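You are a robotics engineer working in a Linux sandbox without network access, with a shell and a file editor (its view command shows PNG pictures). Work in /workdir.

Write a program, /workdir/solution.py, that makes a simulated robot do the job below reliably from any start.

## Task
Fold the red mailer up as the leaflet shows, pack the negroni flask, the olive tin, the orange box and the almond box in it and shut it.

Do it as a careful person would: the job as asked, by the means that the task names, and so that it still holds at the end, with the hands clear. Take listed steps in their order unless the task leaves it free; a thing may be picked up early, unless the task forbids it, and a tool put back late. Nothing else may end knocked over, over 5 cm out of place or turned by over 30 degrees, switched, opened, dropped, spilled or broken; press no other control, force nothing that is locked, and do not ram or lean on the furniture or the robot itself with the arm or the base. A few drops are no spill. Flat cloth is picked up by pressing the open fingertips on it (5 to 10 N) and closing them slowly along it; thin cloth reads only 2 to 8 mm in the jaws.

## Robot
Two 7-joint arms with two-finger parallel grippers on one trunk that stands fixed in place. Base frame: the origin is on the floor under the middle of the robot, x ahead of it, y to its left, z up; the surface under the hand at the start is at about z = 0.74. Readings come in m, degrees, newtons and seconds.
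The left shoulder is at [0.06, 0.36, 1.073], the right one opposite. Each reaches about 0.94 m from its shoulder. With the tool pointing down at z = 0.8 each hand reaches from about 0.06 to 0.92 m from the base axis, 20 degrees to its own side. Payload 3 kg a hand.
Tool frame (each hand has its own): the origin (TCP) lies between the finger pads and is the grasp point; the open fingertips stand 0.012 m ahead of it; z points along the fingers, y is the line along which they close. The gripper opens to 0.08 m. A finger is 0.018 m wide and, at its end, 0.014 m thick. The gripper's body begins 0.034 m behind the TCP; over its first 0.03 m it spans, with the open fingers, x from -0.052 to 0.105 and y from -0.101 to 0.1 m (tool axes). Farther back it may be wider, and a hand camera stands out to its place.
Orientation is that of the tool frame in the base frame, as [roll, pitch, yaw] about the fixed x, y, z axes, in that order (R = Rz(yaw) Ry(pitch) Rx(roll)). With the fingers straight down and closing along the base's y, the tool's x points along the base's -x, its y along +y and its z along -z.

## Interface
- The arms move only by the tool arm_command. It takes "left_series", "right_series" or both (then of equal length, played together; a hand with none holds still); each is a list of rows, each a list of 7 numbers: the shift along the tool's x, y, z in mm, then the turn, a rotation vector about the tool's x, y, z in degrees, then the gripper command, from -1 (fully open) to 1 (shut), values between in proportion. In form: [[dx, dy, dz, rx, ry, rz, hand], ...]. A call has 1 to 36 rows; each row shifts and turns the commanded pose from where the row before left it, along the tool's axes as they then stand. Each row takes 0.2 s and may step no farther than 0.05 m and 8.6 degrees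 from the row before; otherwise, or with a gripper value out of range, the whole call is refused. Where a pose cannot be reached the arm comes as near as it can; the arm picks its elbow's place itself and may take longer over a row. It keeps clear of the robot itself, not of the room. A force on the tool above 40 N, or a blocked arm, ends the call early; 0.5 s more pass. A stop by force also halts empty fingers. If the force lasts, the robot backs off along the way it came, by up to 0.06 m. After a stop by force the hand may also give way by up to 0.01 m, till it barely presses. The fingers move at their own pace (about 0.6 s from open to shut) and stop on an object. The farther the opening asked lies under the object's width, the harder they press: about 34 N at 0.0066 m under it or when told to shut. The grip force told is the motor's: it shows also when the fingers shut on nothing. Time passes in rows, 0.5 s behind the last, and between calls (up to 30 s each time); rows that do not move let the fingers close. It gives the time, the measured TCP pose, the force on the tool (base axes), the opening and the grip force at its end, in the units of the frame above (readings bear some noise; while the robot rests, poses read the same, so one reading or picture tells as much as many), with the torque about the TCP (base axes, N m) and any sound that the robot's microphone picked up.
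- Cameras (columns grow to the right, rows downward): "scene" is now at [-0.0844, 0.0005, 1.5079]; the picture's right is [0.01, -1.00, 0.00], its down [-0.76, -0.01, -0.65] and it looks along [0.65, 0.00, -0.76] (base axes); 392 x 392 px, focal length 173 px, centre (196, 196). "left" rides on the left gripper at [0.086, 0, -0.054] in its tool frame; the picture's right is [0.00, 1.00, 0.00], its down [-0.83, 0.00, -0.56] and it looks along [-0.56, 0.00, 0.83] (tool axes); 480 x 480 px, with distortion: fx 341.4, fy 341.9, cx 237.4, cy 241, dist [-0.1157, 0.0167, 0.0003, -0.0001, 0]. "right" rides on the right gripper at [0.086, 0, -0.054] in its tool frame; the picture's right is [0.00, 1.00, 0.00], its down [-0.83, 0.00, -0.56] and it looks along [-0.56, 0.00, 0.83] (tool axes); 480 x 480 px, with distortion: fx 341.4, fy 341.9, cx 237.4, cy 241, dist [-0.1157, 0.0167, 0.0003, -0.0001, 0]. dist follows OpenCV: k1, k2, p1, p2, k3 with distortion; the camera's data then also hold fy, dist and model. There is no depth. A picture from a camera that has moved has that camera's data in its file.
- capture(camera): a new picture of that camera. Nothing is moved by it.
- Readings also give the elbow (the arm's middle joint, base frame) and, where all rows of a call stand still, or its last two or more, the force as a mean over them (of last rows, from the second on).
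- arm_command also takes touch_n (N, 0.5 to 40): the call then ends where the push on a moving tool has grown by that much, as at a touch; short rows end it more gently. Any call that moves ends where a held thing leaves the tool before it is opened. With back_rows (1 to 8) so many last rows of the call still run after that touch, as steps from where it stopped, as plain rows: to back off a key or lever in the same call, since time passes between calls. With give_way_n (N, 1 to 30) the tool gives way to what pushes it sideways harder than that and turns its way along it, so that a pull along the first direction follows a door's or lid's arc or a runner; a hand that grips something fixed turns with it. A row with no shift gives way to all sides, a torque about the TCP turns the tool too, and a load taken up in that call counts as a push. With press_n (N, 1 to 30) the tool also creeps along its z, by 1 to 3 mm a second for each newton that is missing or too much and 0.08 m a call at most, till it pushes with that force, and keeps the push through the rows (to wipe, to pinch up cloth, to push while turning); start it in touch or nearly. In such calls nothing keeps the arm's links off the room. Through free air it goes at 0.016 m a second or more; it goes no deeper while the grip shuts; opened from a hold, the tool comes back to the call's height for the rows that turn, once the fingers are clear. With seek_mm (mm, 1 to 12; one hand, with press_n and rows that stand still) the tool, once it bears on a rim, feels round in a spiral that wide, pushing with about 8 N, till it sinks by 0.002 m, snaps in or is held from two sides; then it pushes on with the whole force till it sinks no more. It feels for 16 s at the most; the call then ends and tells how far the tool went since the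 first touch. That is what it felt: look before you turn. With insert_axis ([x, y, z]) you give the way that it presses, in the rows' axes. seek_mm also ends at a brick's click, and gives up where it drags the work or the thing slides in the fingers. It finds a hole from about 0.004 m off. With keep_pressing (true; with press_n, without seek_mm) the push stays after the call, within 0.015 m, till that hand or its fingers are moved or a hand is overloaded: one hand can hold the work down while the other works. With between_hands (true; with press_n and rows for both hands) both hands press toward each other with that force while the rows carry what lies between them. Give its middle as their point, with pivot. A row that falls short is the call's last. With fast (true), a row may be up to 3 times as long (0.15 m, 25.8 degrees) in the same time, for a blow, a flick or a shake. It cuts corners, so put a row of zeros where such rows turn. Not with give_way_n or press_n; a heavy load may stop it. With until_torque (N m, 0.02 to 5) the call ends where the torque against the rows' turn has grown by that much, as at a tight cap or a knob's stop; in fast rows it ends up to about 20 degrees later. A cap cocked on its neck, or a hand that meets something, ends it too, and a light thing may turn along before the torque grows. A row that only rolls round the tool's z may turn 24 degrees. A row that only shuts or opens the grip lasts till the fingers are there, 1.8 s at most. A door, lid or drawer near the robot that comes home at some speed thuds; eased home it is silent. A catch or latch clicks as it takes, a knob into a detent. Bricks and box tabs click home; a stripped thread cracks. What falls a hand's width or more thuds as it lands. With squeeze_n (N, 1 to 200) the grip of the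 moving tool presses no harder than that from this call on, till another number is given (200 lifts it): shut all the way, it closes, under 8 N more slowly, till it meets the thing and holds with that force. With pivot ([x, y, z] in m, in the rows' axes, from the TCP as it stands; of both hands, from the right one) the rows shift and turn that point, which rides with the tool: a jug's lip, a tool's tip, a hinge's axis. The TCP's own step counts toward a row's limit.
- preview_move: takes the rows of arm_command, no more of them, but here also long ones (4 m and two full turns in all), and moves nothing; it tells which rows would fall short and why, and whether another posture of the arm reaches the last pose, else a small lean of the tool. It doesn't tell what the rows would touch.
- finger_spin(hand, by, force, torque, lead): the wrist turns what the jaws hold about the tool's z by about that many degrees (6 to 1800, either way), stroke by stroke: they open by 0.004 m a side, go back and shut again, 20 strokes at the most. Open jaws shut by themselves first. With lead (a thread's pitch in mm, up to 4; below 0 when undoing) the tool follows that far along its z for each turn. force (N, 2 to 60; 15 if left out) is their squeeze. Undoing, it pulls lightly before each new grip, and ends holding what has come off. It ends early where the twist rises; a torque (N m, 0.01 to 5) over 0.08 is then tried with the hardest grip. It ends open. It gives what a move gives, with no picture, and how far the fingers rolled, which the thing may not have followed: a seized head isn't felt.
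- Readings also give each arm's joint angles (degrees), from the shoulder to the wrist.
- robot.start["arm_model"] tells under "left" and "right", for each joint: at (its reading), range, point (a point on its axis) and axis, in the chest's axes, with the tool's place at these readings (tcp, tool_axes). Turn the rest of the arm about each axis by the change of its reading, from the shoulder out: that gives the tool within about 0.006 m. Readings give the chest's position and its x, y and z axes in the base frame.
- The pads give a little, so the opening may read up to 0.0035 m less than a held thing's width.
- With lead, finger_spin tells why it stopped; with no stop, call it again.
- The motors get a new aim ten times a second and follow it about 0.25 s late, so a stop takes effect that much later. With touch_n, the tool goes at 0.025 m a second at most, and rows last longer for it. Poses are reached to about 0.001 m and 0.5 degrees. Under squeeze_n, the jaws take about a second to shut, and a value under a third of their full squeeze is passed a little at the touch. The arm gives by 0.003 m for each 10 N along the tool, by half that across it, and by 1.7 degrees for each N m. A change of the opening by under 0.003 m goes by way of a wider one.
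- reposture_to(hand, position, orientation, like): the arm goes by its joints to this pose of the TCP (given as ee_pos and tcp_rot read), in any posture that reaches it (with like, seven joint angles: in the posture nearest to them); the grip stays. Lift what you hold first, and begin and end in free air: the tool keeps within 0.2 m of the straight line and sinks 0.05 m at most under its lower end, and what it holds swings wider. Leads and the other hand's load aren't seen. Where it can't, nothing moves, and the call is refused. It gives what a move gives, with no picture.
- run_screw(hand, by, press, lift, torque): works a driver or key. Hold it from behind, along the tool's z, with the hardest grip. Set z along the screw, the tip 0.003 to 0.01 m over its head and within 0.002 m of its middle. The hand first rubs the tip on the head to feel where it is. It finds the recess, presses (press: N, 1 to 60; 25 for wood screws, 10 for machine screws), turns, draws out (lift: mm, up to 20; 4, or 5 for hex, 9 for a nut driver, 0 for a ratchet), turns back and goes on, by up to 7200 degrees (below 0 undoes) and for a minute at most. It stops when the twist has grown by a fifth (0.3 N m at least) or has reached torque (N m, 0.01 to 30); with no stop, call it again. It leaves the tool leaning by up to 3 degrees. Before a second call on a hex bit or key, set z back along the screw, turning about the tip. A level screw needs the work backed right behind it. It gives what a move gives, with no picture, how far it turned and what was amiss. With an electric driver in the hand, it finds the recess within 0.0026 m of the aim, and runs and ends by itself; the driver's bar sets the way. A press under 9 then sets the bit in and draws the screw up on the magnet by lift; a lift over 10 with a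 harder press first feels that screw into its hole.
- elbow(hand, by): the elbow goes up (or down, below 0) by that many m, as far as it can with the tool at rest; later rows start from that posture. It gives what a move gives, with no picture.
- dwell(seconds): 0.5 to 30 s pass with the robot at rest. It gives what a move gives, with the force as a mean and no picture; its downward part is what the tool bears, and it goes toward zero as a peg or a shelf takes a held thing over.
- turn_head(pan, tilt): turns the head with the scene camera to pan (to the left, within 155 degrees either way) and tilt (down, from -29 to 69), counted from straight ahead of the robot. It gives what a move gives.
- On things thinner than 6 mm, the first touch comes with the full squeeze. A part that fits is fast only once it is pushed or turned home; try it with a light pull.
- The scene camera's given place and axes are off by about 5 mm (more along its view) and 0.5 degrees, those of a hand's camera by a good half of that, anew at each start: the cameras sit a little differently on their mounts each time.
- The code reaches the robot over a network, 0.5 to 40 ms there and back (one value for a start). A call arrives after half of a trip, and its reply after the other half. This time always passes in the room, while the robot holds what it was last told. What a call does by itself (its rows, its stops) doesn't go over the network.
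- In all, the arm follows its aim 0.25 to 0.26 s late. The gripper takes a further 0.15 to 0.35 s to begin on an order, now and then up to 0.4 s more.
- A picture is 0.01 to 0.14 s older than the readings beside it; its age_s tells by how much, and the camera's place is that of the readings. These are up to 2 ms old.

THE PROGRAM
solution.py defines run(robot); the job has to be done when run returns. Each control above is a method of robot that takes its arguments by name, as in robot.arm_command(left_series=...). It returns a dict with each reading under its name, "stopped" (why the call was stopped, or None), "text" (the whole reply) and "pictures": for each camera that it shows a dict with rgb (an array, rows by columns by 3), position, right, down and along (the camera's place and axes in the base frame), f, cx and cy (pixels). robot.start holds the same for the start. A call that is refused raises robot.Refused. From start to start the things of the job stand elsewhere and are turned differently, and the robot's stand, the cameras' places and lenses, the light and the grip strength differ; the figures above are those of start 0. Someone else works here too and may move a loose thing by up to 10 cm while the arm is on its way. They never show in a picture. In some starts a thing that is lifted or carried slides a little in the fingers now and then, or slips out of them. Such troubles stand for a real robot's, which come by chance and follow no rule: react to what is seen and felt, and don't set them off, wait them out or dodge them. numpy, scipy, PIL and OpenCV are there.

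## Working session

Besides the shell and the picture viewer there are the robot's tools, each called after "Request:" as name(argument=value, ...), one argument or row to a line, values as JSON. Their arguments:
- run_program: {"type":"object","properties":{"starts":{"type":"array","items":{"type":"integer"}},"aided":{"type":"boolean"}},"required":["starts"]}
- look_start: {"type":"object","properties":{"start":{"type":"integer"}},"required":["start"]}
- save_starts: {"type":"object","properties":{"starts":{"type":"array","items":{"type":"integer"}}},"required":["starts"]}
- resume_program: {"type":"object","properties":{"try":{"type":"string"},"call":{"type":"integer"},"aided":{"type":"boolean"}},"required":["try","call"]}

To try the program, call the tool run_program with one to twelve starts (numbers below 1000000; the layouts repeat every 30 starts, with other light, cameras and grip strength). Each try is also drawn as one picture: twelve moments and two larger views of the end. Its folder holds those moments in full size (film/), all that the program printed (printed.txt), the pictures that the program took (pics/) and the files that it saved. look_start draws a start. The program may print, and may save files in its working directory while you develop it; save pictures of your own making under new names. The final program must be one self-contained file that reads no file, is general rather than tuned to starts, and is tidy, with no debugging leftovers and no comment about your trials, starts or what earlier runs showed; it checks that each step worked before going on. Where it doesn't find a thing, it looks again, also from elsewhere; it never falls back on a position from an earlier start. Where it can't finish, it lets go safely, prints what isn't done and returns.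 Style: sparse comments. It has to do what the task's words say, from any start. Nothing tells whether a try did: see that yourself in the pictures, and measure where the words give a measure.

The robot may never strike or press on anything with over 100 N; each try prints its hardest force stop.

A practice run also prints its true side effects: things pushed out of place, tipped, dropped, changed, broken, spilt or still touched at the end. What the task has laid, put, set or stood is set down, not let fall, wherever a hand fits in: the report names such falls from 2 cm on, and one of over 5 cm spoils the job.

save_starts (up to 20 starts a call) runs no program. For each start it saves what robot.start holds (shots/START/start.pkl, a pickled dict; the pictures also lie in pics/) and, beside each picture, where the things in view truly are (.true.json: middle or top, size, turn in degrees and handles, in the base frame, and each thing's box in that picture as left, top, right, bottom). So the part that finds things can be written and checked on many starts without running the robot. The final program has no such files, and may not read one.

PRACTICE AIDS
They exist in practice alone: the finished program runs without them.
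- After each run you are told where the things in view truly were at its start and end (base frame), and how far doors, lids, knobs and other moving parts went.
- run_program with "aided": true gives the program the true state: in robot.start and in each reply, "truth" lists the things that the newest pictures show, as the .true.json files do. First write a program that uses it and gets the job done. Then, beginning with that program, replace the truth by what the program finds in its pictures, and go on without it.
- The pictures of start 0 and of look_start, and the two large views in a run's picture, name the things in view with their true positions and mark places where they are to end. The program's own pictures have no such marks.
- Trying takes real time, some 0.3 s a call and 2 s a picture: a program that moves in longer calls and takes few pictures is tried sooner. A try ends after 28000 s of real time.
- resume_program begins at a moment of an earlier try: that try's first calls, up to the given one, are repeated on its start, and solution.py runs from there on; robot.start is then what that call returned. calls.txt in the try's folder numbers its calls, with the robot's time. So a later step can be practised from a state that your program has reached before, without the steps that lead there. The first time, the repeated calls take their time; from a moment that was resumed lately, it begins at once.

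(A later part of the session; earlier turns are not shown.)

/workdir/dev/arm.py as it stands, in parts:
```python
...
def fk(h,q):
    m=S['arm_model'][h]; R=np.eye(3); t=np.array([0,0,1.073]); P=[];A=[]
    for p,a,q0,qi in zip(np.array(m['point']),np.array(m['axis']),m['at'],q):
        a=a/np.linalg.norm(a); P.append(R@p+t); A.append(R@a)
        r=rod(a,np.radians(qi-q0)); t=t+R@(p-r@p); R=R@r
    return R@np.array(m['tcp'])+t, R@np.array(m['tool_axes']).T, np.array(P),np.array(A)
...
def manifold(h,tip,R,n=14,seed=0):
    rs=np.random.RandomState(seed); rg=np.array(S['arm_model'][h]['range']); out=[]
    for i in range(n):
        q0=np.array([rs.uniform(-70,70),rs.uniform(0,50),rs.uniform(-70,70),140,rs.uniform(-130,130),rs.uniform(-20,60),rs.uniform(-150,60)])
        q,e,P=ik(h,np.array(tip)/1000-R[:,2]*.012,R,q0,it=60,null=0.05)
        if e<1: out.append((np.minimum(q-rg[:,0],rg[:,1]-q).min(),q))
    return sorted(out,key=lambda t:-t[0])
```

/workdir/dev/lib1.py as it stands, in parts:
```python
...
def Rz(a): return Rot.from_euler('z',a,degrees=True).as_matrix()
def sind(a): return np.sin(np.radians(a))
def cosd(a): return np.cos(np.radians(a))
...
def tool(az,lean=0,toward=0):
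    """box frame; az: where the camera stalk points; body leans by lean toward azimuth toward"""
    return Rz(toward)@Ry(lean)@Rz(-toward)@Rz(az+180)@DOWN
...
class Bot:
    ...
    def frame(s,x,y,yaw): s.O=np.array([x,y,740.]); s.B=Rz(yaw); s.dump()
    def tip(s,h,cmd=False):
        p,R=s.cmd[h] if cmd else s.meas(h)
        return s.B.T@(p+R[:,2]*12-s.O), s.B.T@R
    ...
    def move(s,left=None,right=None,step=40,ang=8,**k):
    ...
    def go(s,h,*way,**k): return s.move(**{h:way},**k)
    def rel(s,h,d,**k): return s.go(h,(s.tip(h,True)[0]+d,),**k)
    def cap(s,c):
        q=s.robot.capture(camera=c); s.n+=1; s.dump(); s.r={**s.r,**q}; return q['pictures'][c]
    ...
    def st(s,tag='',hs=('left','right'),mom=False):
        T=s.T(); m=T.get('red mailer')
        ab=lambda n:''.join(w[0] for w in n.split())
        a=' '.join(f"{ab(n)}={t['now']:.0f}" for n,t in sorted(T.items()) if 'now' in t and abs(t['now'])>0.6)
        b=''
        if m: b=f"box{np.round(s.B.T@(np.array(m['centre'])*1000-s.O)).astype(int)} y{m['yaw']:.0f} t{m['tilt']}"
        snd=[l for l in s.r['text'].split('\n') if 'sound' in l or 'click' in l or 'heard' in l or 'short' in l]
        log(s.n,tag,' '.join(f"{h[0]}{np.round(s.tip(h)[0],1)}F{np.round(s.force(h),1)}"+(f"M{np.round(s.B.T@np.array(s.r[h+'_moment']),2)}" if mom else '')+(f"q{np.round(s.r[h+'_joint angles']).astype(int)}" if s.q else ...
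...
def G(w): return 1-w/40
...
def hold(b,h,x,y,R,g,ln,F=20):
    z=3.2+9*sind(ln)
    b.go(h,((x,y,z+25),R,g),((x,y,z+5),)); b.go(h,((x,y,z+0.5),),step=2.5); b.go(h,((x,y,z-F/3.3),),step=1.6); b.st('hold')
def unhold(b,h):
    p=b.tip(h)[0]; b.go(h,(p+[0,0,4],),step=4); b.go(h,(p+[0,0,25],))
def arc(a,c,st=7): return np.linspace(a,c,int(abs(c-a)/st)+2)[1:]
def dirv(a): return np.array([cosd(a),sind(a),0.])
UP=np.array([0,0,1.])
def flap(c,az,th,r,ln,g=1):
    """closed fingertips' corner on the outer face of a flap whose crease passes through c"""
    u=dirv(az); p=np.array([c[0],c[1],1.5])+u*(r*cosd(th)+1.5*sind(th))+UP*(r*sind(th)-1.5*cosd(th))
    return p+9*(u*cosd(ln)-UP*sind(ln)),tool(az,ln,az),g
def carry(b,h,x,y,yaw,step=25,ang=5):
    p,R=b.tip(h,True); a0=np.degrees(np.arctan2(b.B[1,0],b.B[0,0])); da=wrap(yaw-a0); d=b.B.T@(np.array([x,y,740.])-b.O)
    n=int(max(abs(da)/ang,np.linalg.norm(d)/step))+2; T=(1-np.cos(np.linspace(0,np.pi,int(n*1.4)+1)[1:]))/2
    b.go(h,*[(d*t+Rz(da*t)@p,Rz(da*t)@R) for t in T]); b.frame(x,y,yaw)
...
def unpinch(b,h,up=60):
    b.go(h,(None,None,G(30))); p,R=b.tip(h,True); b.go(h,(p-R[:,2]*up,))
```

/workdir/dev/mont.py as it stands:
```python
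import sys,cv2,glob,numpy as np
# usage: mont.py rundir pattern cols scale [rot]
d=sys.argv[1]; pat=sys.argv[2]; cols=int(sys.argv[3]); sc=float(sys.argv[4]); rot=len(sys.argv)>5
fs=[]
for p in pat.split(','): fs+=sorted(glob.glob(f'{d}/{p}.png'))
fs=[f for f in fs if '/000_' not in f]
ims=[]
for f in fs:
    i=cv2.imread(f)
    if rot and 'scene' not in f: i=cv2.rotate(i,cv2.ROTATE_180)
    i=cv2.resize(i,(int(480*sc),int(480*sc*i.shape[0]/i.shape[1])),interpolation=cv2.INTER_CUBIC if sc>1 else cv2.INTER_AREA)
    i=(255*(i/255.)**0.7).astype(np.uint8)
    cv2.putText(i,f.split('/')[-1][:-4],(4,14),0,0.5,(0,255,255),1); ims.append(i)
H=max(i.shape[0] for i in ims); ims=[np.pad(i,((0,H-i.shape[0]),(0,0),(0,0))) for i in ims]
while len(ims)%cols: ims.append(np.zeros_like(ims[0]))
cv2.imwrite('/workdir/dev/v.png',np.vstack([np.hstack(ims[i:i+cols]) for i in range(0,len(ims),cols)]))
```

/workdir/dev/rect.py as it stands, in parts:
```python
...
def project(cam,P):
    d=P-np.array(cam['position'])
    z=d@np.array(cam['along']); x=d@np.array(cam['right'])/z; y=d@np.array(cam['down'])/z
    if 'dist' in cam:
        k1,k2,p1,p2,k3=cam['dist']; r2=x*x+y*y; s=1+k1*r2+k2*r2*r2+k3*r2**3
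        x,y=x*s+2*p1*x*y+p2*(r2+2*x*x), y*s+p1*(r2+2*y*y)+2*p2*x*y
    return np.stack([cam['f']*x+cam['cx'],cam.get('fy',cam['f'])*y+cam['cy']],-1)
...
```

Request:
resume_program(
  try="030_start11",
  call=58,
  aided=true,
)

```text
start 11: the program ran to its end; ended at 87 s after 7 calls; force stops 1, the hardest at 40 N; side effects: parcel is still touched; parcel back is still touched; parcel lid is still touched; picture: runs/031_start11/film.png
truly, at the start (base frame, m): red mailer middle [0.482, -0.016, 0.741], turned -97.0 degrees; negroni flask middle [0.531, 0.361, 0.749], turned -60.0 degrees; red mailer inside top [0.486, -0.017, 0.743], turned -97.0 degrees; olive tin middle [0.663, 0.245, 0.749], turned -61.0 degrees; orange box middle [0.517, -0.364, 0.749], turned -146.0 degrees; almond box middle [0.693, -0.383, 0.75], turned -96.0 degrees; red mailer right back ear middle [0.554, -0.147, 0.741], turned to 0.0 degrees (shut 90.0, open 0.0); red mailer right lid wing middle [0.645, -0.145, 0.741], turned to 0.0 degrees (shut 90.0, open 0.0); red mailer left inner wall middle [0.505, 0.175, 0.741], turned to 0.0 degrees (shut 90.0, open 0.0); red mailer left wall top middle [0.501, 0.143, 0.741], turned to 0.0 degrees (shut 90.0, open 0.0); red mailer right inner wall middle [0.459, -0.208, 0.741], turned to 0.0 degrees (shut 90.0, open 0.0); red mailer right wall top middle [0.463, -0.176, 0.741], turned to 0.0 degrees (shut 90.0, open 0.0); red mailer left back ear middle [0.583, 0.093, 0.741], turned to 0.0 degrees (shut 90.0, open 0.0); red mailer right outer wall middle [0.467, -0.144, 0.741], turned to -0.0 degrees (shut 90.0, open 0.0); red mailer left outer wall middle [0.497, 0.111, 0.741], turned to -0.0 degrees (shut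 90.0, open 0.0); red mailer left lid wing middle [0.67, 0.07, 0.741], turned to 0.0 degrees (shut 90.0, open 0.0)
truly, at the end (base frame, m): red mailer middle [0.503, 0.001, 0.741], turned 90.0 degrees; negroni flask middle [0.531, 0.361, 0.749], turned -60.0 degrees; orange box middle [0.517, -0.364, 0.749], turned -146.0 degrees; almond box middle [0.693, -0.383, 0.75], turned -96.0 degrees; red mailer back wall middle [0.414, 0.0, 0.741], turned to -0.0 degrees (shut 90.0, open 0.0); red mailer right lid wing middle [0.326, 0.109, 0.742], turned to 0.2 degrees (shut 90.0, open 0.0); red mailer lid middle [0.327, 0.0, 0.741], turned to -0.0 degrees (shut 90.0, open 0.0); red mailer right back ear middle [0.415, 0.121, 0.742], turned to 0.2 degrees (shut 90.0, open 0.0); red mailer left back ear middle [0.416, -0.121, 0.742], turned to 0.5 degrees (shut 90.0, open 0.0); red mailer left lid wing middle [0.327, -0.109, 0.742], turned to 0.2 degrees (shut 90.0, open 0.0); red mailer tuck flap middle [0.244, 0.0, 0.742], turned to 0.1 degrees (shut 90.0, open 0.0); red mailer front wall middle [0.566, 0.001, 0.771], turned to 82.8 degrees (shut 90.0, open 0.0); red mailer right outer wall middle [0.503, 0.129, 0.742], turned to 0.2 degrees (shut 90.0, open 0.0); red mailer right wall top middle [0.502, 0.161, 0.742], turned to 0.3 degrees (shut 90.0, open 0.0); red mailer right inner wall middle [0.502, 0.194, 0.742], turned to 0.1 degrees (shut 90.0, open 0.0); red mailer right front ear middle [0.57, 0.121, 0.769], turned to -11.6 degrees (shut 90.0, open 0.0)
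truly, parts that move: red mailer right back ear turns from 90 (shut) to 0 (open) degrees: 0 at the start, 0 to 0.2 on the way, 0.2 at the end; red mailer right lid wing turns from 90 (shut) to 0 (open) degrees: 0 at the start, 0 to 0.2 on the way, 0.2 at the end; red mailer left inner wall turns from 90 (shut) to 0 (open) degrees: 0 at the start, 0 to 0 on the way, -0 at the end; red mailer left wall top turns from 90 (shut) to 0 (open) degrees: 0 at the start, 0 to 0 on the way, 0 at the end; red mailer right inner wall turns from 90 (shut) to 0 (open) degrees: 0 at the start, 0 to 0.1 on the way, 0.1 at the end; red mailer right wall top turns from 90 (shut) to 0 (open) degrees: 0 at the start, 0 to 0.3 on the way, 0.3 at the end; red mailer left back ear turns from 90 (shut) to 0 (open) degrees: 0 at the start, 0 to 0.5 on the way, 0.5 at the end; red mailer right outer wall turns from 90 (shut) to 0 (open) degrees: -0 at the start, -0 to 0.2 on the way, 0.2 at the end
```

```bash
cd /workdir; dev/lg
```

```text
19:43:36
60 over l[150.4 190.2 74.7]F[-0.2 0.3 -0.2]q[12 0 35 165 82 12 -124] r[-5.4 103.4 80.5]F[-0.2 0.5 -0.5]q[-1 22 45 147 23 3 -73] box[0 0 2] y90 t0 fw=83
63 hold l[150.3 189.9 75.]F[0.1 0. -0.3]q[12 0 35 165 82 12 -124] r[-4.8 104.5 6.3]F[1.4 3.2 18.8]q[7 36 36 144 19 -7 -74] box[1 0 2] y90 t0 fw=83
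STOP stopped in row 7 (left hand): the force on the tool passed its limit at 40 N (the readings are from after the stop); the commanded pose is now the measured one
64 stop l[149.9 197.1 -18.5]F[-0.2 19.3 0.1]q[26 25 16 149 128 8 -177] r[-5.1 105.2 6.8]F[-0.8 0.3 0.5]q[7 36 36 144 19 -7 -74] box[1 0 2] y90 t0 fw=83
aborted
```

```bash
cd /workdir; python3 dev/mont.py runs/005_start11 'pics/*' 4 0.6; cp dev/v.png dev/v2.png; cat dev/survey.py | head -40
```

```text
import json,pickle,numpy as np,cv2
ims=[]
for s in range(30):
    T={}
    for c in ['scene','left','right']:
        d=json.load(open(f'shots/{s}/pics/000_{c}.true.json'))
        L=[v for k,v in d.items() if isinstance(v,list)][0]
        for e in L: T[e['name']]=e
    m=T['red mailer']; 
    lid=T.get('red mailer lid')
    dirn=None
    if lid: 
        v=np.array(lid['centre'])-m['centre']; dirn=round(np.degrees(np.arctan2(v[1],v[0])))
    print(s,m['centre'],m['size'],m['yaw'],'lid dir',dirn,T['red mailer inside']['size'],[ (n[:4],T[n]['centre'][:2],T[n]['size'],T[n]['yaw']) for n in ['negroni flask','olive tin','orange box','almond box'] if n in T], [n for n in T if not n.startswith('red mailer') and n not in ['negroni flask','olive tin','orange box','almond box']])
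    st=pickle.load(open(f'shots/{s}/start.pkl','rb'))
    im=st['pictures']['scene']['rgb'][70:290,70:330]
    ims.append(cv2.resize(im,None,fx=1.5,fy=1.5,interpolation=cv2.INTER_CUBIC))
rows=[np.hstack(ims[i*5:i*5+5]) for i in range(6)]
cv2.imwrite('dev/all_a.png',np.vstack(rows[:3])[:,:,::-1])
cv2.imwrite('dev/all_b.png',np.vstack(rows[3:])[:,:,::-1])
```

View /workdir/dev/v.png

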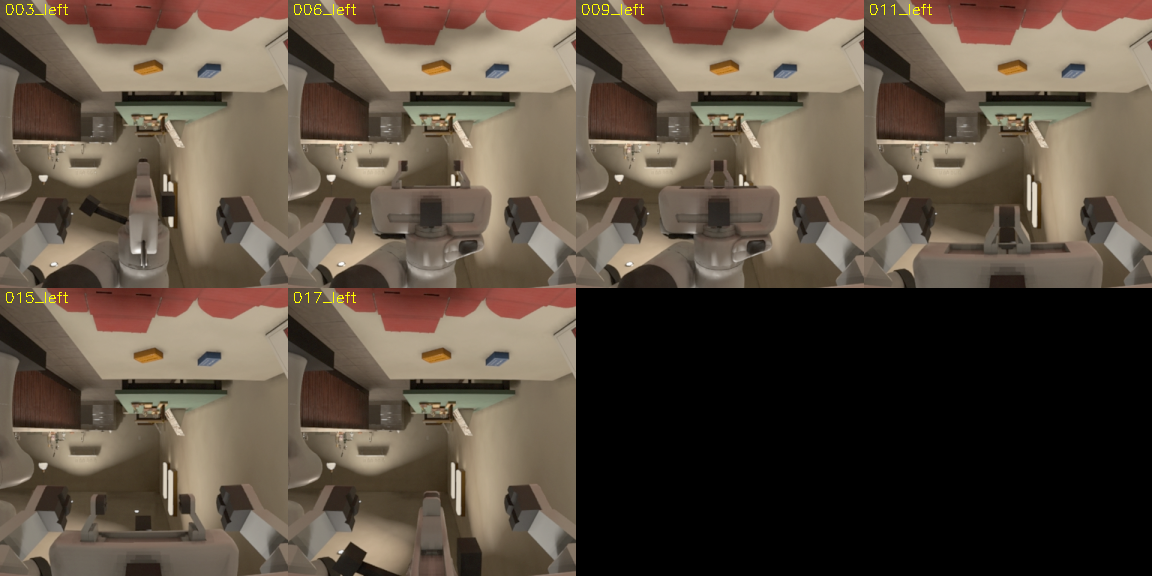

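```bash
cd /workdir; python3 -c "
import cv2,numpy as np
o=[]
for n in ('011','015','017'):
    i=cv2.imread(f'runs/005_start11/pics/{n}_left.png')[320:460,150:330] if n!='015' else cv2.imread(f'runs/005_start11/pics/{n}_left.png')[320:460,110:290]
    o.append(cv2.resize((255*(i/255.)**.6).astype(np.uint8)[::-1,::-1],None,fx=2.4,fy=2.4,interpolation=cv2.INTER_CUBIC))
cv2.imwrite('dev/v.png',np.hstack(o))"; cat dev/top.py
```

```text
import sys,pickle,json,numpy as np,cv2
sys.path.insert(0,'/workdir/dev')
from rect import project
def top(cam,im,k=2.0):
    xs=np.arange(1000,200,-k)/1000; ys=np.arange(700,-700,-k)/1000
    P=np.zeros((len(xs),len(ys),3)); P[...,0]=xs[:,None]; P[...,1]=ys[None]; P[...,2]=0.741
    uv=project(cam,P).astype(np.float32); o=cv2.remap(im,uv[...,0],uv[...,1],cv2.INTER_CUBIC)
    for x in range(300,1000,100):
        cv2.putText(o,str(x),(0,int((1000-x)/k)+4),0,0.35,(255,255,0))
        for y in range(-600,700,100): cv2.circle(o,(int((700-y)/k),int((1000-x)/k)),1,(255,255,0),-1)
    return o
if __name__=='__main__':
    L=[]
    for n in sys.argv[1:]:
        c=pickle.load(open(f'/workdir/shots/{n}/start.pkl','rb'))['pictures']['scene']; o=top(c,c['rgb'][...,::-1].copy()); cv2.putText(o,n,(40,20),0,.6,(0,255,255)); L.append(o)
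    cv2.imwrite('/workdir/dev/v.png',np.vstack([np.hstack(L[i:i+2]) for i in range(0,len(L),2)]))
```

View /workdir/dev/v.png

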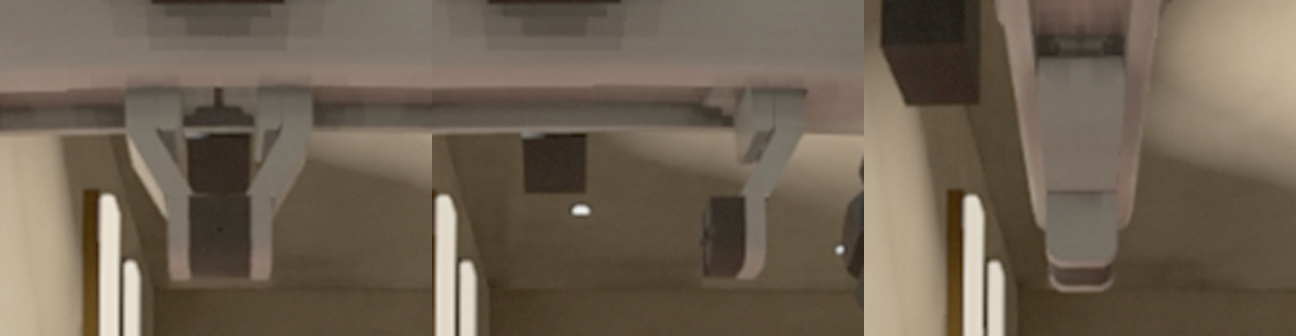

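```bash
cd /workdir; python3 dev/top.py 11 0 7 22
```

```text
(no output)
```

View /workdir/dev/v.png

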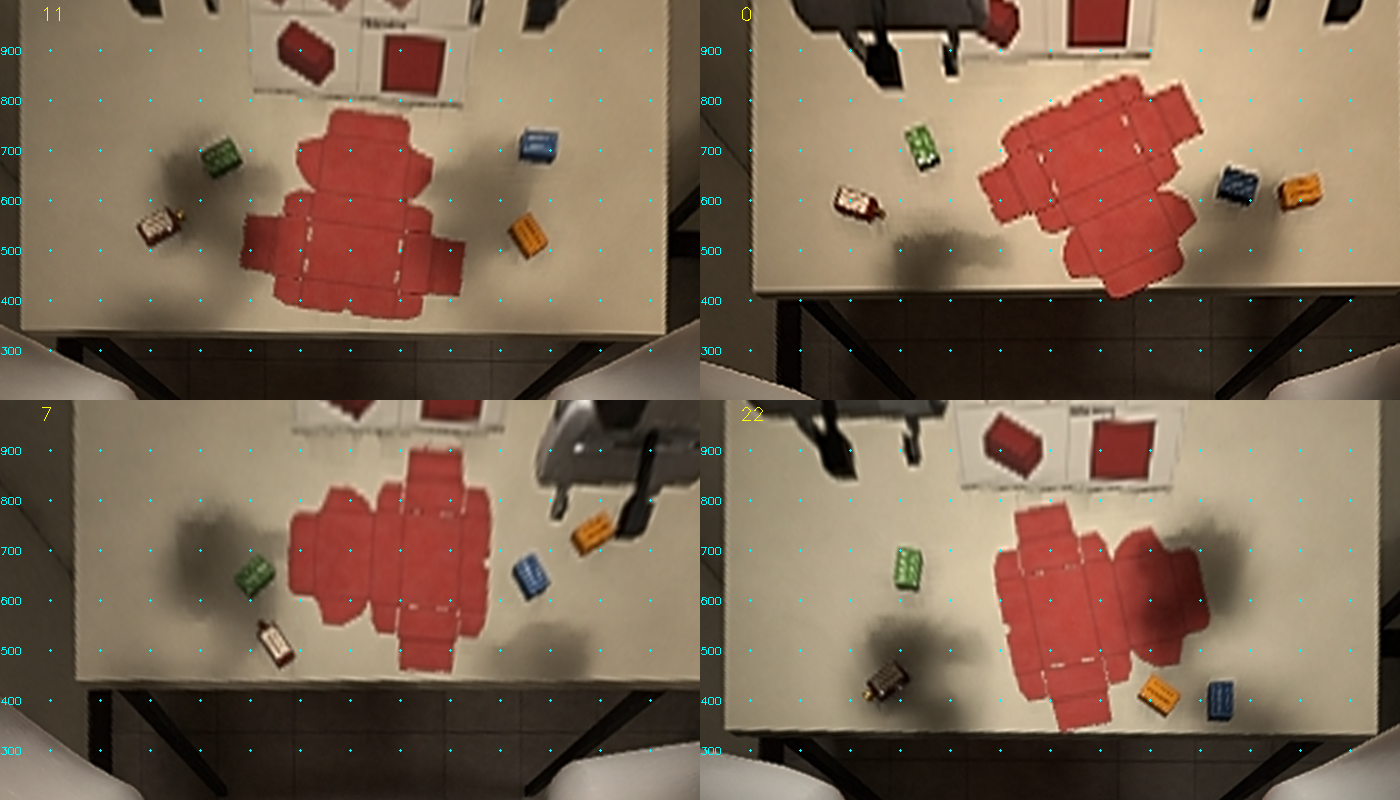

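```bash
cd /workdir; head -12 runs/028_start11/log.txt | cut -c1-220; cat runs/031_start11/calls.txt | tail -4 | cut -c1-300; python3 - <<'E'
import sys; sys.path.insert(0,'dev')
from rect import *
import glob
for f in sorted(glob.glob('runs/0*_start11/pics/*_left.json')+glob.glob('runs/0*_start11/pics/*_right.json')):
    c=json.load(open(f))
    if 'position' not in c: continue
    uv=project(c,np.array([[.33,.15,.74],[.33,0,.74]]))
    if ((uv>20)&(uv<460)).all() and (np.array([.33,.15,.74])-c['position'])@c['along']>0 and '000_' not in f: print(f,c['position'])
E
```

```text
33 start l[ -5.6 -25.4  24.1]F[-0.2 -0.3  0.3]q[ 21  25   9 146 -62  -2   0] r[  3.9 134.8  24.1]F[0.4 0.9 0.4]q[ 23  21  18 157  23  -9 -72] box[ 2 -3  2] y-178 t0 
frame [379.1  32.5] -178.21 0.6
39 hold l[  69.2 -137.1   59.4]F[-0.5 -0.3  1.1]q[-54  28  58 164 -92   5   4] r[-11.6  14.2   7.9]F[ 0.7 -0.6 20. ]q[ -14   58   62  135   67  -20 -135] box[ 0 -1  1] y-178 t0 
40 under l[  72.  -120.4  -21. ]F[ 1.8 -1.7 -1. ]q[ -46   52   47  153 -121   21   24] r[-11.5  14.3   7.8]F[ 0.7 -0.7 20.3]q[ -14   58   62  135   67  -20 -135] box[0 0 1] y-178 t0 
41 120 l[ 71.8 -44.5  42.7]F[ 1.5 -3.3  1.3]q[ -41   46   58  153 -108   17   27] r[-11.5  14.9   7.5]F[ 0.9 -0.  21.4]q[ -14   57   62  135   67  -19 -136] box[0 1 1] y-178 t0 fw=117
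42 150 l[ 71.6 -26.1  27.7]F[ 2.1 -8.4 12.8]q[ -37   51   57  150 -112   20   30] r[-11.5  15.    7.5]F[-0.4  1.3 20.8]q[ -14   57   62  135   67  -19 -136] box[0 1 1] y-178 t0 fw=145 lfe=-20 rfe=-20
44 back l[ 71.2 -85.9  45. ]F[-0.2  0.2  0. ]q[ -46   39   58  158 -103   14   19] r[-11.6  15.    7.5]F[ 0.7  1.3 19.4]q[ -14   57   62  135   67  -19 -136] box[0 1 1] y-178 t0 fw=83 lfe=-12 rfe=-12
FAR left 195.57163057589042 clock: 60.5
left_ee_pos: [0.3615, 0.1489, 0.8597]
left_tcp_rot: [179.7, 0.5, 77.2]
left_contact_force: [-0.3, 0.1, 0.1]
left_moment: [-0.01, 0.02, 0.01]
62 83.3 s arm_command
63 84.8 s arm_command
64 86.7 s arm_command
65 86.7 s capture
runs/022_start11/pics/040_left.json [0.6193, 0.0994, 1.0326]
runs/022_start11/pics/042_left.json [0.6257, 0.1001, 0.9677]
runs/024_start11/pics/039_left.json [0.3052, 0.2752, 0.8139]
runs/024_start11/pics/040_right.json [0.3925, -0.1181, 0.8126]
runs/024_start11/pics/086_left.json [0.3058, 0.1863, 0.8194]
runs/025_start11/pics/089_left.json [0.3058, 0.187, 0.8198]
runs/026_start11/pics/042_right.json [0.237, -0.1529, 0.8284]
runs/027_start11/pics/042_left.json [0.3031, 0.2751, 0.8136]
runs/027_start11/pics/043_right.json [0.3939, -0.1188, 0.8079]
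runs/028_start11/pics/042_left.json [0.303, 0.2695, 0.8353]
runs/028_start11/pics/043_right.json [0.3938, -0.1188, 0.8081]
```

```bash
cd /workdir; cat >> dev/lib1.py <<'E'
def wing(b,s,top):
    h,o=('left','right') if s>0 else ('right','left'); az=90-90*s; c=(87*s,189)
    P=lambda t,r=40: flap(c,az,t,r,np.interp(t,[110,165],[18,8]))
    p,R,g=P(-20,58)
    b.move(**{h:[(p+[0,0,70],R,1)],o:[((-5*s,99,60),tool(az+180,22,az+180),-1)]}); b.st('over')
    hold(b,o,-5*s,99,tool(az+180,22,az+180),-1,22)
    b.go(h,(p+[0,0,25],),P(-20,58),P(-20,47),step=15); b.st('under')
    b.go(h,*[P(t,np.interp(t,[-20,15,45],[47,43,40])) for t in arc(-20,90)]); b.st(90)
    b.go(h,*[P(t) for t in arc(90,150)]); b.st(150)
    b.go(h,*[P(t) for t in arc(150,top,4)],(None,),(None,),(None,)); b.st(top)
    b.go(h,*[P(t) for t in arc(top,80,10)],P(75,50)); b.st('back')
    unhold(b,o)
    b.move(**{k:[(b.tip(k)[0]*[1,1,0]+[0,0,70],)] for k in (h,o)})
E
dev/mk 030 54 <<'E'
def main(robot):
    b=Bot(robot); b.q=True; b.frame(503,0,90)
    carry(b,'left',485,0,90); b.rel('left',[0,0,-2]); unpinch(b,'left')
    b.move(left=[((100,-20,120),tool(0),1)],right=[((-150,60,120),tool(180))])
    wing(b,1,165); b.cap('scene'); b.st('done')
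    wing(b,-1,172); b.cap('scene'); b.st('done')
E
```

```text
(no output)
```

Request:
resume_program(
  try="030_start11",
  call=54,
  aided=true,
)

```text
start 11: the program ran to its end; ended at 92 s after 13 calls; force stops 1, the hardest at 40 N; side effects: parcel lid is still touched; parcel right dust is still touched; picture: runs/032_start11/film.png
truly, at the start (base frame, m): red mailer middle [0.482, -0.016, 0.741], turned -97.0 degrees; negroni flask middle [0.531, 0.361, 0.749], turned -60.0 degrees; red mailer inside top [0.486, -0.017, 0.743], turned -97.0 degrees; olive tin middle [0.663, 0.245, 0.749], turned -61.0 degrees; orange box middle [0.517, -0.364, 0.749], turned -146.0 degrees; almond box middle [0.693, -0.383, 0.75], turned -96.0 degrees; red mailer right back ear middle [0.554, -0.147, 0.741], turned to 0.0 degrees (shut 90.0, open 0.0); red mailer right lid wing middle [0.645, -0.145, 0.741], turned to 0.0 degrees (shut 90.0, open 0.0); red mailer left inner wall middle [0.505, 0.175, 0.741], turned to 0.0 degrees (shut 90.0, open 0.0); red mailer left wall top middle [0.501, 0.143, 0.741], turned to 0.0 degrees (shut 90.0, open 0.0); red mailer right inner wall middle [0.459, -0.208, 0.741], turned to 0.0 degrees (shut 90.0, open 0.0); red mailer right wall top middle [0.463, -0.176, 0.741], turned to 0.0 degrees (shut 90.0, open 0.0); red mailer left back ear middle [0.583, 0.093, 0.741], turned to 0.0 degrees (shut 90.0, open 0.0); red mailer right outer wall middle [0.467, -0.144, 0.741], turned to -0.0 degrees (shut 90.0, open 0.0); red mailer left outer wall middle [0.497, 0.111, 0.741], turned to -0.0 degrees (shut 90.0, open 0.0); red mailer left lid wing middle [0.67, 0.07, 0.741], turned to 0.0 degrees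 (shut 90.0, open 0.0)
truly, at the end (base frame, m): red mailer middle [0.485, 0.0, 0.742], turned 91.0 degrees; negroni flask middle [0.531, 0.361, 0.749], turned -60.0 degrees; olive tin middle [0.663, 0.245, 0.749], turned -61.0 degrees; orange box middle [0.517, -0.364, 0.749], turned -146.0 degrees; almond box middle [0.693, -0.383, 0.75], turned -96.0 degrees; red mailer back wall middle [0.396, -0.001, 0.742], turned to 0.1 degrees (shut 90.0, open 0.0); red mailer right lid wing middle [0.308, 0.074, 0.76], turned to 119.8 degrees (shut 90.0, open 0.0); red mailer lid middle [0.31, -0.002, 0.741], turned to -0.3 degrees (shut 90.0, open 0.0); red mailer left back ear middle [0.399, -0.122, 0.742], turned to 0.5 degrees (shut 90.0, open 0.0); red mailer tuck flap middle [0.226, -0.003, 0.741], turned to 0.1 degrees (shut 90.0, open 0.0); red mailer right back ear middle [0.397, 0.12, 0.742], turned to 0.2 degrees (shut 90.0, open 0.0); red mailer left lid wing middle [0.31, -0.111, 0.741], turned to 0.2 degrees (shut 90.0, open 0.0); red mailer front wall middle [0.548, 0.0, 0.771], turned to 82.8 degrees (shut 90.0, open 0.0); red mailer right outer wall middle [0.484, 0.128, 0.742], turned to 0.1 degrees (shut 90.0, open 0.0); red mailer right wall top middle [0.483, 0.16, 0.742], turned to 0.3 degrees (shut 90.0, open 0.0); red mailer right front ear middle [0.552, 0.121, 0.769], turned to -11.6 degrees (shut 90.0, open 0.0)
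truly, parts that move: red mailer right back ear turns from 90 (shut) to 0 (open) degrees: 0 at the start, 0 to 0.2 on the way, 0.2 at the end; red mailer right lid wing turns from 90 (shut) to 0 (open) degrees: 0 at the start, 0 to 119.8 on the way, 119.8 at the end; red mailer left inner wall turns from 90 (shut) to 0 (open) degrees: 0 at the start, 0 to 0 on the way, -0 at the end; red mailer left wall top turns from 90 (shut) to 0 (open) degrees: 0 at the start, 0 to 0 on the way, 0 at the end; red mailer right inner wall turns from 90 (shut) to 0 (open) degrees: 0 at the start, 0 to 0.1 on the way, 0.1 at the end; red mailer right wall top turns from 90 (shut) to 0 (open) degrees: 0 at the start, 0 to 0.3 on the way, 0.3 at the end; red mailer left back ear turns from 90 (shut) to 0 (open) degrees: 0 at the start, 0 to 0.5 on the way, 0.5 at the end; red mailer right outer wall turns from 90 (shut) to 0 (open) degrees: -0 at the start, -0 to 0.2 on the way, 0.1 at the end
```

```bash
cd /workdir; dev/lg
```

```text
19:46:42
60 over l[149.9 189. 47.5]F[-0.1 0.5 -0.1]q[-8 13 55 160 105 1 -149] r[-6. 98. 59.4]F[-0.1 -0.4 0.6]q[-1 26 44 149 12 -2 -64] box[1 0 2] y90 t0 fw=83
63 hold l[149.1 188.9 47.2]F[0.3 -0.3 0.3]q[-8 13 55 160 104 1 -149] r[-4.8 98.4 6.3]F[-2.1 1.3 18.9]q[7 35 35 146 10 -9 -66] box[1 0 1] y90 t0 fw=83 lfe=-12
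64 under l[140.4 189.4 -19.3]F[-0. 0.8 -0.2]q[24 26 19 149 133 8 -182] r[-4.8 98.4 6.3]F[-1.7 0.9 19.2]q[7 35 35 146 10 -9 -66] box[1 0 2] y90 t0 fw=83
65 90 l[97.2 189.4 39.2]F[1.6 0.4 -0.7]q[8 19 45 151 114 -2 -154] r[-4.8 98.4 6.3]F[-1.7 1.8 18.3]q[7 35 35 146 10 -9 -66] box[1 0 1] y90 t0 fw=83 lfe=-12 rlw=90
STOP stopped in row 7 (right hand): the force on the tool passed its limit at 40 N (the readings are from after the stop); the commanded pose is now the measured one
66 stop l[75.5 189.1 33.3]F[1.2 -0.9 1.3]q[12 24 44 146 114 -8 -153] r[-5.6 98.6 6.4]F[-0.9 -0.1 2.9]q[6 35 35 146 10 -9 -66] box[0 0 2] y91 t0 fw=83 lfe=-12 rlw=120 left hand out of reach, approached as far as the arm can: row 6 (row 6: the arm would meet the other arm; short by 0.004 m and 1.0 degrees)
aborted
```

```bash
cd /workdir; cat > dev/t.py <<'E'
from arm import *
O=np.array([485,0,740.]); B=Rz(90)
for t,r in ((-20,58),(90,40),(165,40)):
    p,R,g=flap((87,189),0,t,r,np.interp(t,[110,165],[18,8]))
    print(t)
    for m,q in sorted(manifold('left',O+B@p,B@R,n=20),key=lambda t:t[1][0])[::2]:
        P=fk('left',q)[2]; print('  ',round(m),np.round(q).astype(int),np.round(P[3],2),np.round(P[5],2))
E
cd dev; python3 t.py
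```

```text
-20
   23 [ -33   45   40  151 -128   12   37] [0.31 0.46 1.25] [0.35 0.28 0.9 ]
   22 [ -20   40   34  147 -142    5   58] [0.31 0.41 1.27] [0.37 0.26 0.91]
   2 [ -20   47   52  165   38  -31 -106] [0.33 0.39 1.25] [0.21 0.19 0.93]
   6 [ -4  36  31 168   1 -26 -70] [0.3  0.33 1.29] [0.21 0.25 0.92]
   6 [  1  34  25 168  -7 -26 -63] [0.3  0.32 1.29] [0.22 0.26 0.91]
   6 [  4  34  20 168 -13 -27 -57] [0.3  0.31 1.29] [0.22 0.26 0.91]
   6 [ 10  33  14 167 -21 -27 -50] [0.29 0.3  1.29] [0.23 0.27 0.91]
   24 [  29   25   14  150  130   10 -179] [0.23 0.24 1.32] [0.29 0.13 0.95]
   3 [ 161  -46 -129  165   37  -30 -104] [0.33 0.39 1.26] [0.21 0.2  0.93]
90
   12 [ -17   32   67  162   61  -18 -109] [0.27 0.34 1.33] [0.21 0.14 1.  ]
   8 [-15  26  61 166  39 -15 -88] [0.25 0.34 1.34] [0.21 0.17 0.99]
   24 [ -11   26   34  150 -116   -3   46] [0.27 0.35 1.33] [0.36 0.22 0.97]
   5 [ -8  21  45 169  -2 -14 -55] [0.23 0.33 1.35] [0.22 0.21 0.97]
   6 [ -2  19  35 168 -18 -14 -42] [0.23 0.32 1.35] [0.24 0.23 0.97]
   8 [  8  19  20 166 -40 -15 -24] [0.23 0.31 1.35] [0.26 0.24 0.96]
   22 [  13   17   40  152  110    0 -149] [0.2  0.27 1.36] [0.25 0.09 1.01]
   20 [  29   14   25  154  106    5 -142] [0.17 0.26 1.36] [0.24 0.1  1.01]
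   19 [  62   12   -6  155  104   12 -137] [0.14 0.23 1.36] [0.24 0.1  1.01]
165
   23 [  7  26  27 151 -76   5  16] [0.26 0.3  1.32] [0.32 0.17 0.96]
   22 [ 16  24  19 152 -68   1  11] [0.25 0.28 1.33] [0.31 0.17 0.96]
   14 [  20   34   40  136  121  -19 -160] [0.26 0.23 1.3 ] [0.27 0.01 0.98]
   20 [ 22  23  14 154 -60  -1   5] [0.24 0.27 1.33] [0.3  0.17 0.96]
   15 [ 32  21  12 159 -18  -5 -28] [0.21 0.25 1.34] [0.25 0.16 0.96]
   15 [ 32  21  14 159  -8  -5 -36] [0.21 0.24 1.34] [0.24 0.16 0.96]
   15 [ 34  21  19 159  18  -5 -57] [0.2  0.24 1.34] [0.22 0.14 0.96]
   16 [ 35  21  20 158  30  -5 -66] [0.19 0.23 1.34] [0.22 0.12 0.96]
   11 [  66   31  -29  138 -111  -22   65] [0.19 0.17 1.31] [0.38 0.13 0.96]
```

View /workdir/runs/032_start11/film.png

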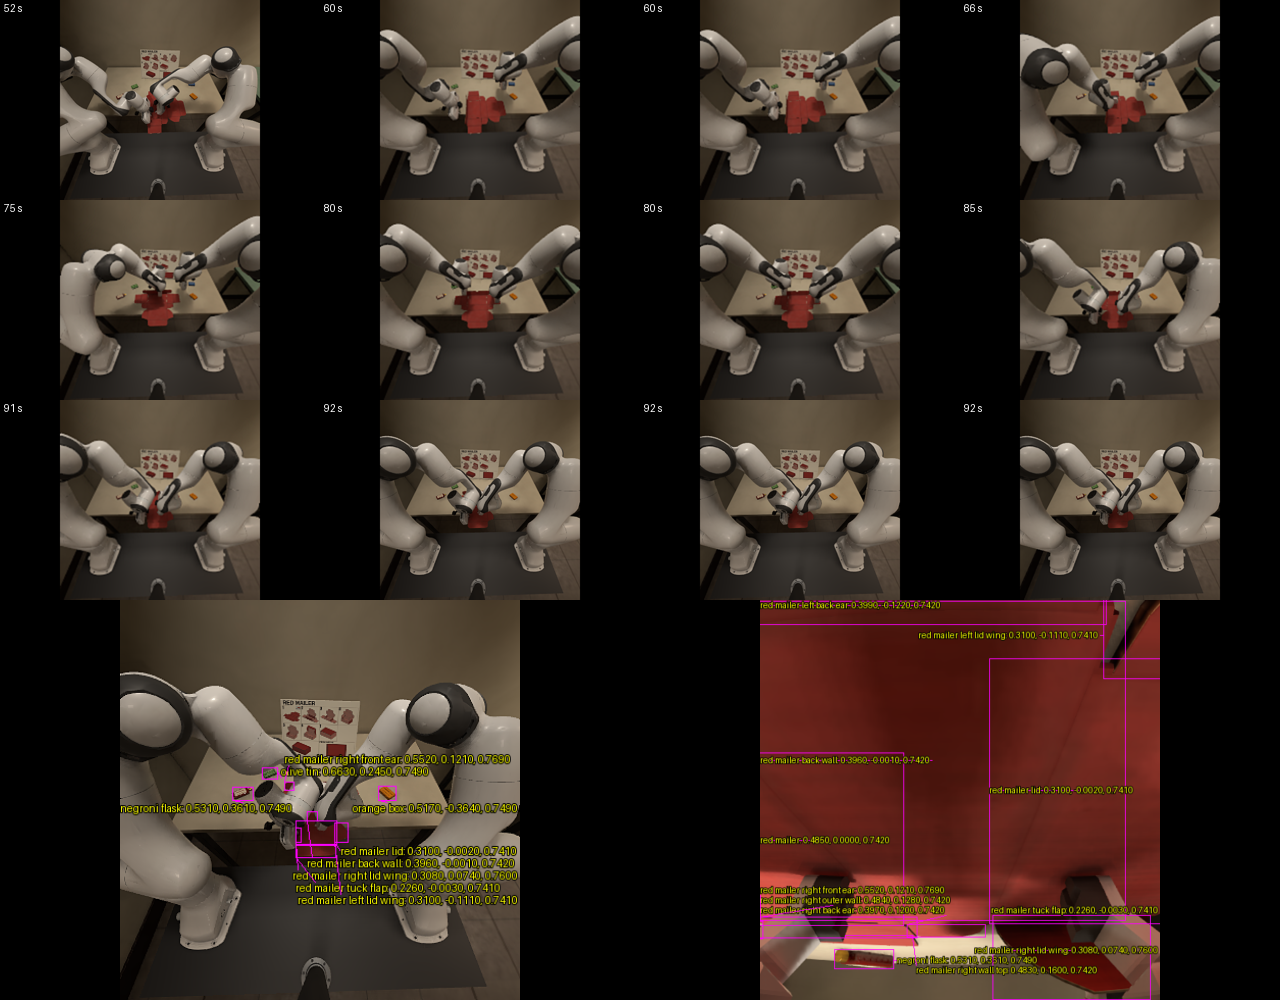

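```bash
cd /workdir; cat >> dev/lib1.py <<'E'
def backwall(b,top=150):
    hold(b,'left',-148,-24,tool(180,28,180),G(36),28)
    def P(t,r=None):
        return flap((np.interp(t,[15,70],[70,-10]),59),90,t,r or np.interp(t,[-6,25,60,102,128,140],[218,209,200,196,75,52]),np.interp(t,[0,40,125,150],[18,25,25,18]))
    p,R,g=P(-6,236)
    b.go('right',(p*[1,1,0]+[0,0,10],R,1),P(-6,236),P(-6),step=15); b.st('under')
    for a,c in ((-6,15),(15,45),(45,75),(75,102),(102,128),(128,top)):
        b.go('right',*[P(t) for t in arc(a,c,5)]); b.st(c)
    b.go('right',(None,),(None,),(None,),(None,),(None,),(None,)); b.st('held')
    b.go('right',*[flap((-10,59),90,t,np.interp(t,[90,125,140],[200,75,52]),25) for t in arc(top,65,7)]); b.st('back')
E
dev/mk 030 52 <<'E'
def main(robot):
    b=Bot(robot); b.q=True
    b.rel('left',[0,0,2]); carry(b,'left',368,170,180); b.rel('left',[0,0,-2]); unpinch(b,'left')
    b.move(left=[((-148,-24,100),tool(180,28,180),G(36))],right=[((-40,300,60),tool(90,18,90),1),((70,305,40),)]); b.st('over')
    backwall(b); b.cap('scene')
E
```

```text
(no output)
```

Request:
resume_program(
  try="030_start11",
  call=52,
  aided=true,
)

```text
start 11: the program ran to its end; ended at 92 s after 15 calls; force stops 0; side effects: parcel right inner is still touched; parcel left side is still touched; picture: runs/033_start11/film.png
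truly, at the start (base frame, m): red mailer middle [0.482, -0.016, 0.741], turned -97.0 degrees; negroni flask middle [0.531, 0.361, 0.749], turned -60.0 degrees; red mailer inside top [0.486, -0.017, 0.743], turned -97.0 degrees; olive tin middle [0.663, 0.245, 0.749], turned -61.0 degrees; orange box middle [0.517, -0.364, 0.749], turned -146.0 degrees; almond box middle [0.693, -0.383, 0.75], turned -96.0 degrees; red mailer right back ear middle [0.554, -0.147, 0.741], turned to 0.0 degrees (shut 90.0, open 0.0); red mailer right lid wing middle [0.645, -0.145, 0.741], turned to 0.0 degrees (shut 90.0, open 0.0); red mailer left inner wall middle [0.505, 0.175, 0.741], turned to 0.0 degrees (shut 90.0, open 0.0); red mailer left wall top middle [0.501, 0.143, 0.741], turned to 0.0 degrees (shut 90.0, open 0.0); red mailer right inner wall middle [0.459, -0.208, 0.741], turned to 0.0 degrees (shut 90.0, open 0.0); red mailer right wall top middle [0.463, -0.176, 0.741], turned to 0.0 degrees (shut 90.0, open 0.0); red mailer left back ear middle [0.583, 0.093, 0.741], turned to 0.0 degrees (shut 90.0, open 0.0); red mailer right outer wall middle [0.467, -0.144, 0.741], turned to -0.0 degrees (shut 90.0, open 0.0); red mailer left outer wall middle [0.497, 0.111, 0.741], turned to -0.0 degrees (shut 90.0, open 0.0); red mailer left lid wing middle [0.67, 0.07, 0.741], turned to 0.0 degrees (shut 90.0, open 0.0)
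truly, at the end (base frame, m): red mailer middle [0.372, 0.171, 0.742], turned -180.0 degrees; negroni flask middle [0.531, 0.361, 0.749], turned -60.0 degrees; red mailer inside top [0.372, 0.167, 0.743], turned -180.0 degrees; orange box middle [0.517, -0.364, 0.749], turned -146.0 degrees; almond box middle [0.693, -0.383, 0.75], turned -96.0 degrees; red mailer left wall top middle [0.533, 0.172, 0.742], turned to 1.9 degrees (shut 90.0, open 0.0); red mailer left outer wall middle [0.5, 0.171, 0.741], turned to -0.1 degrees (shut 90.0, open 0.0); red mailer left inner wall middle [0.565, 0.172, 0.742], turned to -0.0 degrees (shut 90.0, open 0.0); red mailer left front ear middle [0.492, 0.239, 0.769], turned to -11.7 degrees (shut 90.0, open 0.0); red mailer left back ear middle [0.493, 0.084, 0.742], turned to 1.0 degrees (shut 90.0, open 0.0); red mailer front wall middle [0.372, 0.234, 0.771], turned to 82.7 degrees (shut 90.0, open 0.0); red mailer back wall middle [0.372, 0.083, 0.742], turned to -0.1 degrees (shut 90.0, open 0.0); red mailer left lid wing middle [0.481, 0.01, 0.781], turned to 0.2 degrees (shut 90.0, open 0.0); red mailer lid middle [0.372, 0.011, 0.78], turned to 42.7 degrees (shut 90.0, open 0.0); red mailer tuck flap middle [0.372, -0.05, 0.837], turned to 1.2 degrees (shut 90.0, open 0.0); red mailer right lid wing middle [0.264, 0.01, 0.781], turned to 0.2 degrees (shut 90.0, open 0.0)
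truly, parts that move: red mailer right back ear turns from 90 (shut) to 0 (open) degrees: 0 at the start, 0 to 0.2 on the way, 0.1 at the end; red mailer right lid wing turns from 90 (shut) to 0 (open) degrees: 0 at the start, 0 to 0.2 on the way, 0.2 at the end; red mailer left inner wall turns from 90 (shut) to 0 (open) degrees: 0 at the start, 0 to 0 on the way, -0 at the end; red mailer left wall top turns from 90 (shut) to 0 (open) degrees: 0 at the start, 0 to 1.9 on the way, 1.9 at the end; red mailer right inner wall turns from 90 (shut) to 0 (open) degrees: 0 at the start, 0 to 0.1 on the way, 0.1 at the end; red mailer right wall top turns from 90 (shut) to 0 (open) degrees: 0 at the start, 0 to 0.3 on the way, 0.3 at the end; red mailer left back ear turns from 90 (shut) to 0 (open) degrees: 0 at the start, 0 to 1 on the way, 1 at the end; red mailer right outer wall turns from 90 (shut) to 0 (open) degrees: -0 at the start, -0.4 to 0.1 on the way, 0 at the end
```

```bash
cd /workdir; dev/lg
```

```text
19:50:20
58 over l[-148.5 -24. 100.]F[-0.6 -0.7 -0.2]q[12 24 6 118 6 65 -167] r[69.6 302.3 37.5]F[0. 0. -0.9]q[-25 27 66 169 42 -16 -96] box[0 0 2] y180 t0 fw=83 lfe=-12 rfe=-12
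61 hold l[-149.4 -23.5 7.]F[5. -3.4 17.]q[13 36 5 116 6 55 -168] r[70. 302.3 37.7]F[-0.9 -0.2 -0.4]q[-25 27 66 169 42 -16 -96] box[-1 1 2] y180 t0 fw=83 lfe=-12 rfe=-12
62 under l[-150.2 -23.8 6.9]F[1. -1.9 14.6]q[13 36 5 116 6 55 -168] r[72.7 285.6 -26.6]F[3.7 5.5 -0.5]q[-12 47 51 161 39 -30 -101] box[-2 -1 2] y180 t0 fw=83 lfe=-12 rfe=-12
63 15 l[-150.3 -23.9 6.9]F[1.2 -1.7 14.5]q[13 36 5 116 6 55 -168] r[71.5 273.9 50.4]F[0.9 2.3 -1.2]q[-25 28 70 168 43 -16 -93] box[-1 -2 6] y179 t3 bw=10 fw=83 lfe=-12 low=2 l=9 rfe=-12 tf=2
64 45 l[-152.4 -25.1 6.8]F[-2.7 -5.6 13.9]q[12 36 5 116 6 55 -168] r[28.4 212.6 138.1]F[1.1 2.4 0.9]q[-58 12 106 160 45 7 -87] box[-5 1 7] y-179 t3 bw=8 fw=83 lfe=-12 low=3 l=47 tf=4
65 75 l[-152.1 -24.9 7.]F[-2.8 -4.1 15.1]q[12 36 5 116 6 55 -168] r[-7.9 118.3 186.8]F[-0.3 0.7 -1.8]q[-57 -7 110 142 56 25 -85] box[-6 -1 23] y-180 t10 bw=14 fw=83 lfe=-12 low=5 l=78 tf=4
FAR right 23.54034778428884 clock: 91.8
right hand out of reach, approached as far as the arm can: row 5 (row 5: the arm would meet the other arm; short by 0.009 m and 0.0 degrees)
right joints allow a turn about the tool's z of: [130.0, 0.0]
aborted
```

```bash
cd /workdir; cat >> dev/lib1.py <<'E'
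def ramp(c,az,th,R,d,ln):
    """the flap's free edge lies d up the side of the closed fingers"""
    u=dirv(az); p=np.array([c[0],c[1],0])+R*(u*cosd(th)+UP*sind(th))-d*(u*sind(ln)+UP*cosd(ln))
    return p+9*(u*cosd(ln)-UP*sind(ln)),tool(az,ln,az),1
E
cat > dev/t.py <<'E'
from arm import *
for y in (170,240,290):
  O=np.array([367,y,740.]); B=Rz(180)
  for t,X in ((-1.5,72),(8,72)):
    p,R,g=ramp((X,59),90,t,224,17,35)
    print(y,t,np.round(O+B@p))
    for m,q in manifold('right',O+B@p,B@R,n=12)[:4]:
        P=fk('right',q)[2]; print('  ',round(m),np.round(q).astype(int),np.round(P[3],2),np.round(P[5],2))
E
cd dev; python3 t.py
```

```text
170 -1.5 [ 295. -111.  715.]
   23 [ -50   68   45  147 -141   14   30] [ 0.31 -0.56  1.14] [ 0.34 -0.3   0.85]
   22 [  21   26   17  152  130   27 -185] [ 0.25 -0.26  1.32] [ 0.3  -0.16  0.94]
   9 [ -41   61   44  144 -155    8   52] [ 0.33 -0.52  1.17] [ 0.36 -0.28  0.86]
   0 [-26  49  46 143 164   6 113] [ 0.33 -0.43  1.24] [ 0.38 -0.21  0.91]
170 8 [ 295. -108.  752.]
   21 [ -55   64   50  153 -131   15   22] [ 0.29 -0.58  1.16] [ 0.33 -0.3   0.88]
   20 [  -2   23   40  154  128   19 -185] [ 0.24 -0.32  1.34] [ 0.3  -0.16  0.98]
   20 [   0   22   37  154  128   20 -183] [ 0.24 -0.31  1.34] [ 0.3  -0.16  0.98]
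   18 [  18   18   21  156  125   25 -176] [ 0.21 -0.28  1.35] [ 0.29 -0.16  0.98]
240 -1.5 [295. -41. 715.]
   28 [  30   29   17  144  136   24 -181] [ 0.24 -0.23  1.31] [ 0.3  -0.09  0.94]
   22 [ -36   69   48  142 -142   17   43] [ 0.35 -0.5   1.14] [ 0.36 -0.22  0.86]
   11 [ -28   62   47  139 -153   11   63] [ 0.36 -0.45  1.17] [ 0.37 -0.2   0.87]
240 8 [295. -38. 752.]
   28 [ -39   64   53  146 -135   16   40] [ 0.34 -0.5   1.16] [ 0.35 -0.22  0.89]
   28 [  16   25   32  146  134   17 -181] [ 0.24 -0.26  1.33] [ 0.3  -0.09  0.98]
   27 [  26   22   23  147  132   21 -174] [ 0.22 -0.25  1.34] [ 0.29 -0.09  0.98]
   14 [ -29   55   50  142 -150    8   65] [ 0.34 -0.44  1.21] [ 0.37 -0.19  0.91]
290 -1.5 [295.   9. 715.]
   26 [  38   32   16  138  138   21 -177] [ 0.23 -0.2   1.3 ] [ 0.29 -0.04  0.94]
   23 [ -26   69   50  136 -141   17   50] [ 0.37 -0.44  1.14] [ 0.36 -0.16  0.86]
   15 [ -20   63   48  134 -149   13   64] [ 0.37 -0.41  1.17] [ 0.37 -0.15  0.87]
290 8 [295.  12. 752.]
   30 [  33   26   21  140  134   17 -172] [ 0.22 -0.22  1.32] [ 0.28 -0.04  0.98]
   29 [ -28   64   54  140 -135   16   48] [ 0.36 -0.45  1.17] [ 0.36 -0.16  0.9 ]
   27 [  26   27   28  139  137   15 -177] [ 0.23 -0.23  1.32] [ 0.29 -0.04  0.98]
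   19 [ -21   56   51  137 -145   10   65] [ 0.36 -0.4   1.2 ] [ 0.37 -0.14  0.91]
```

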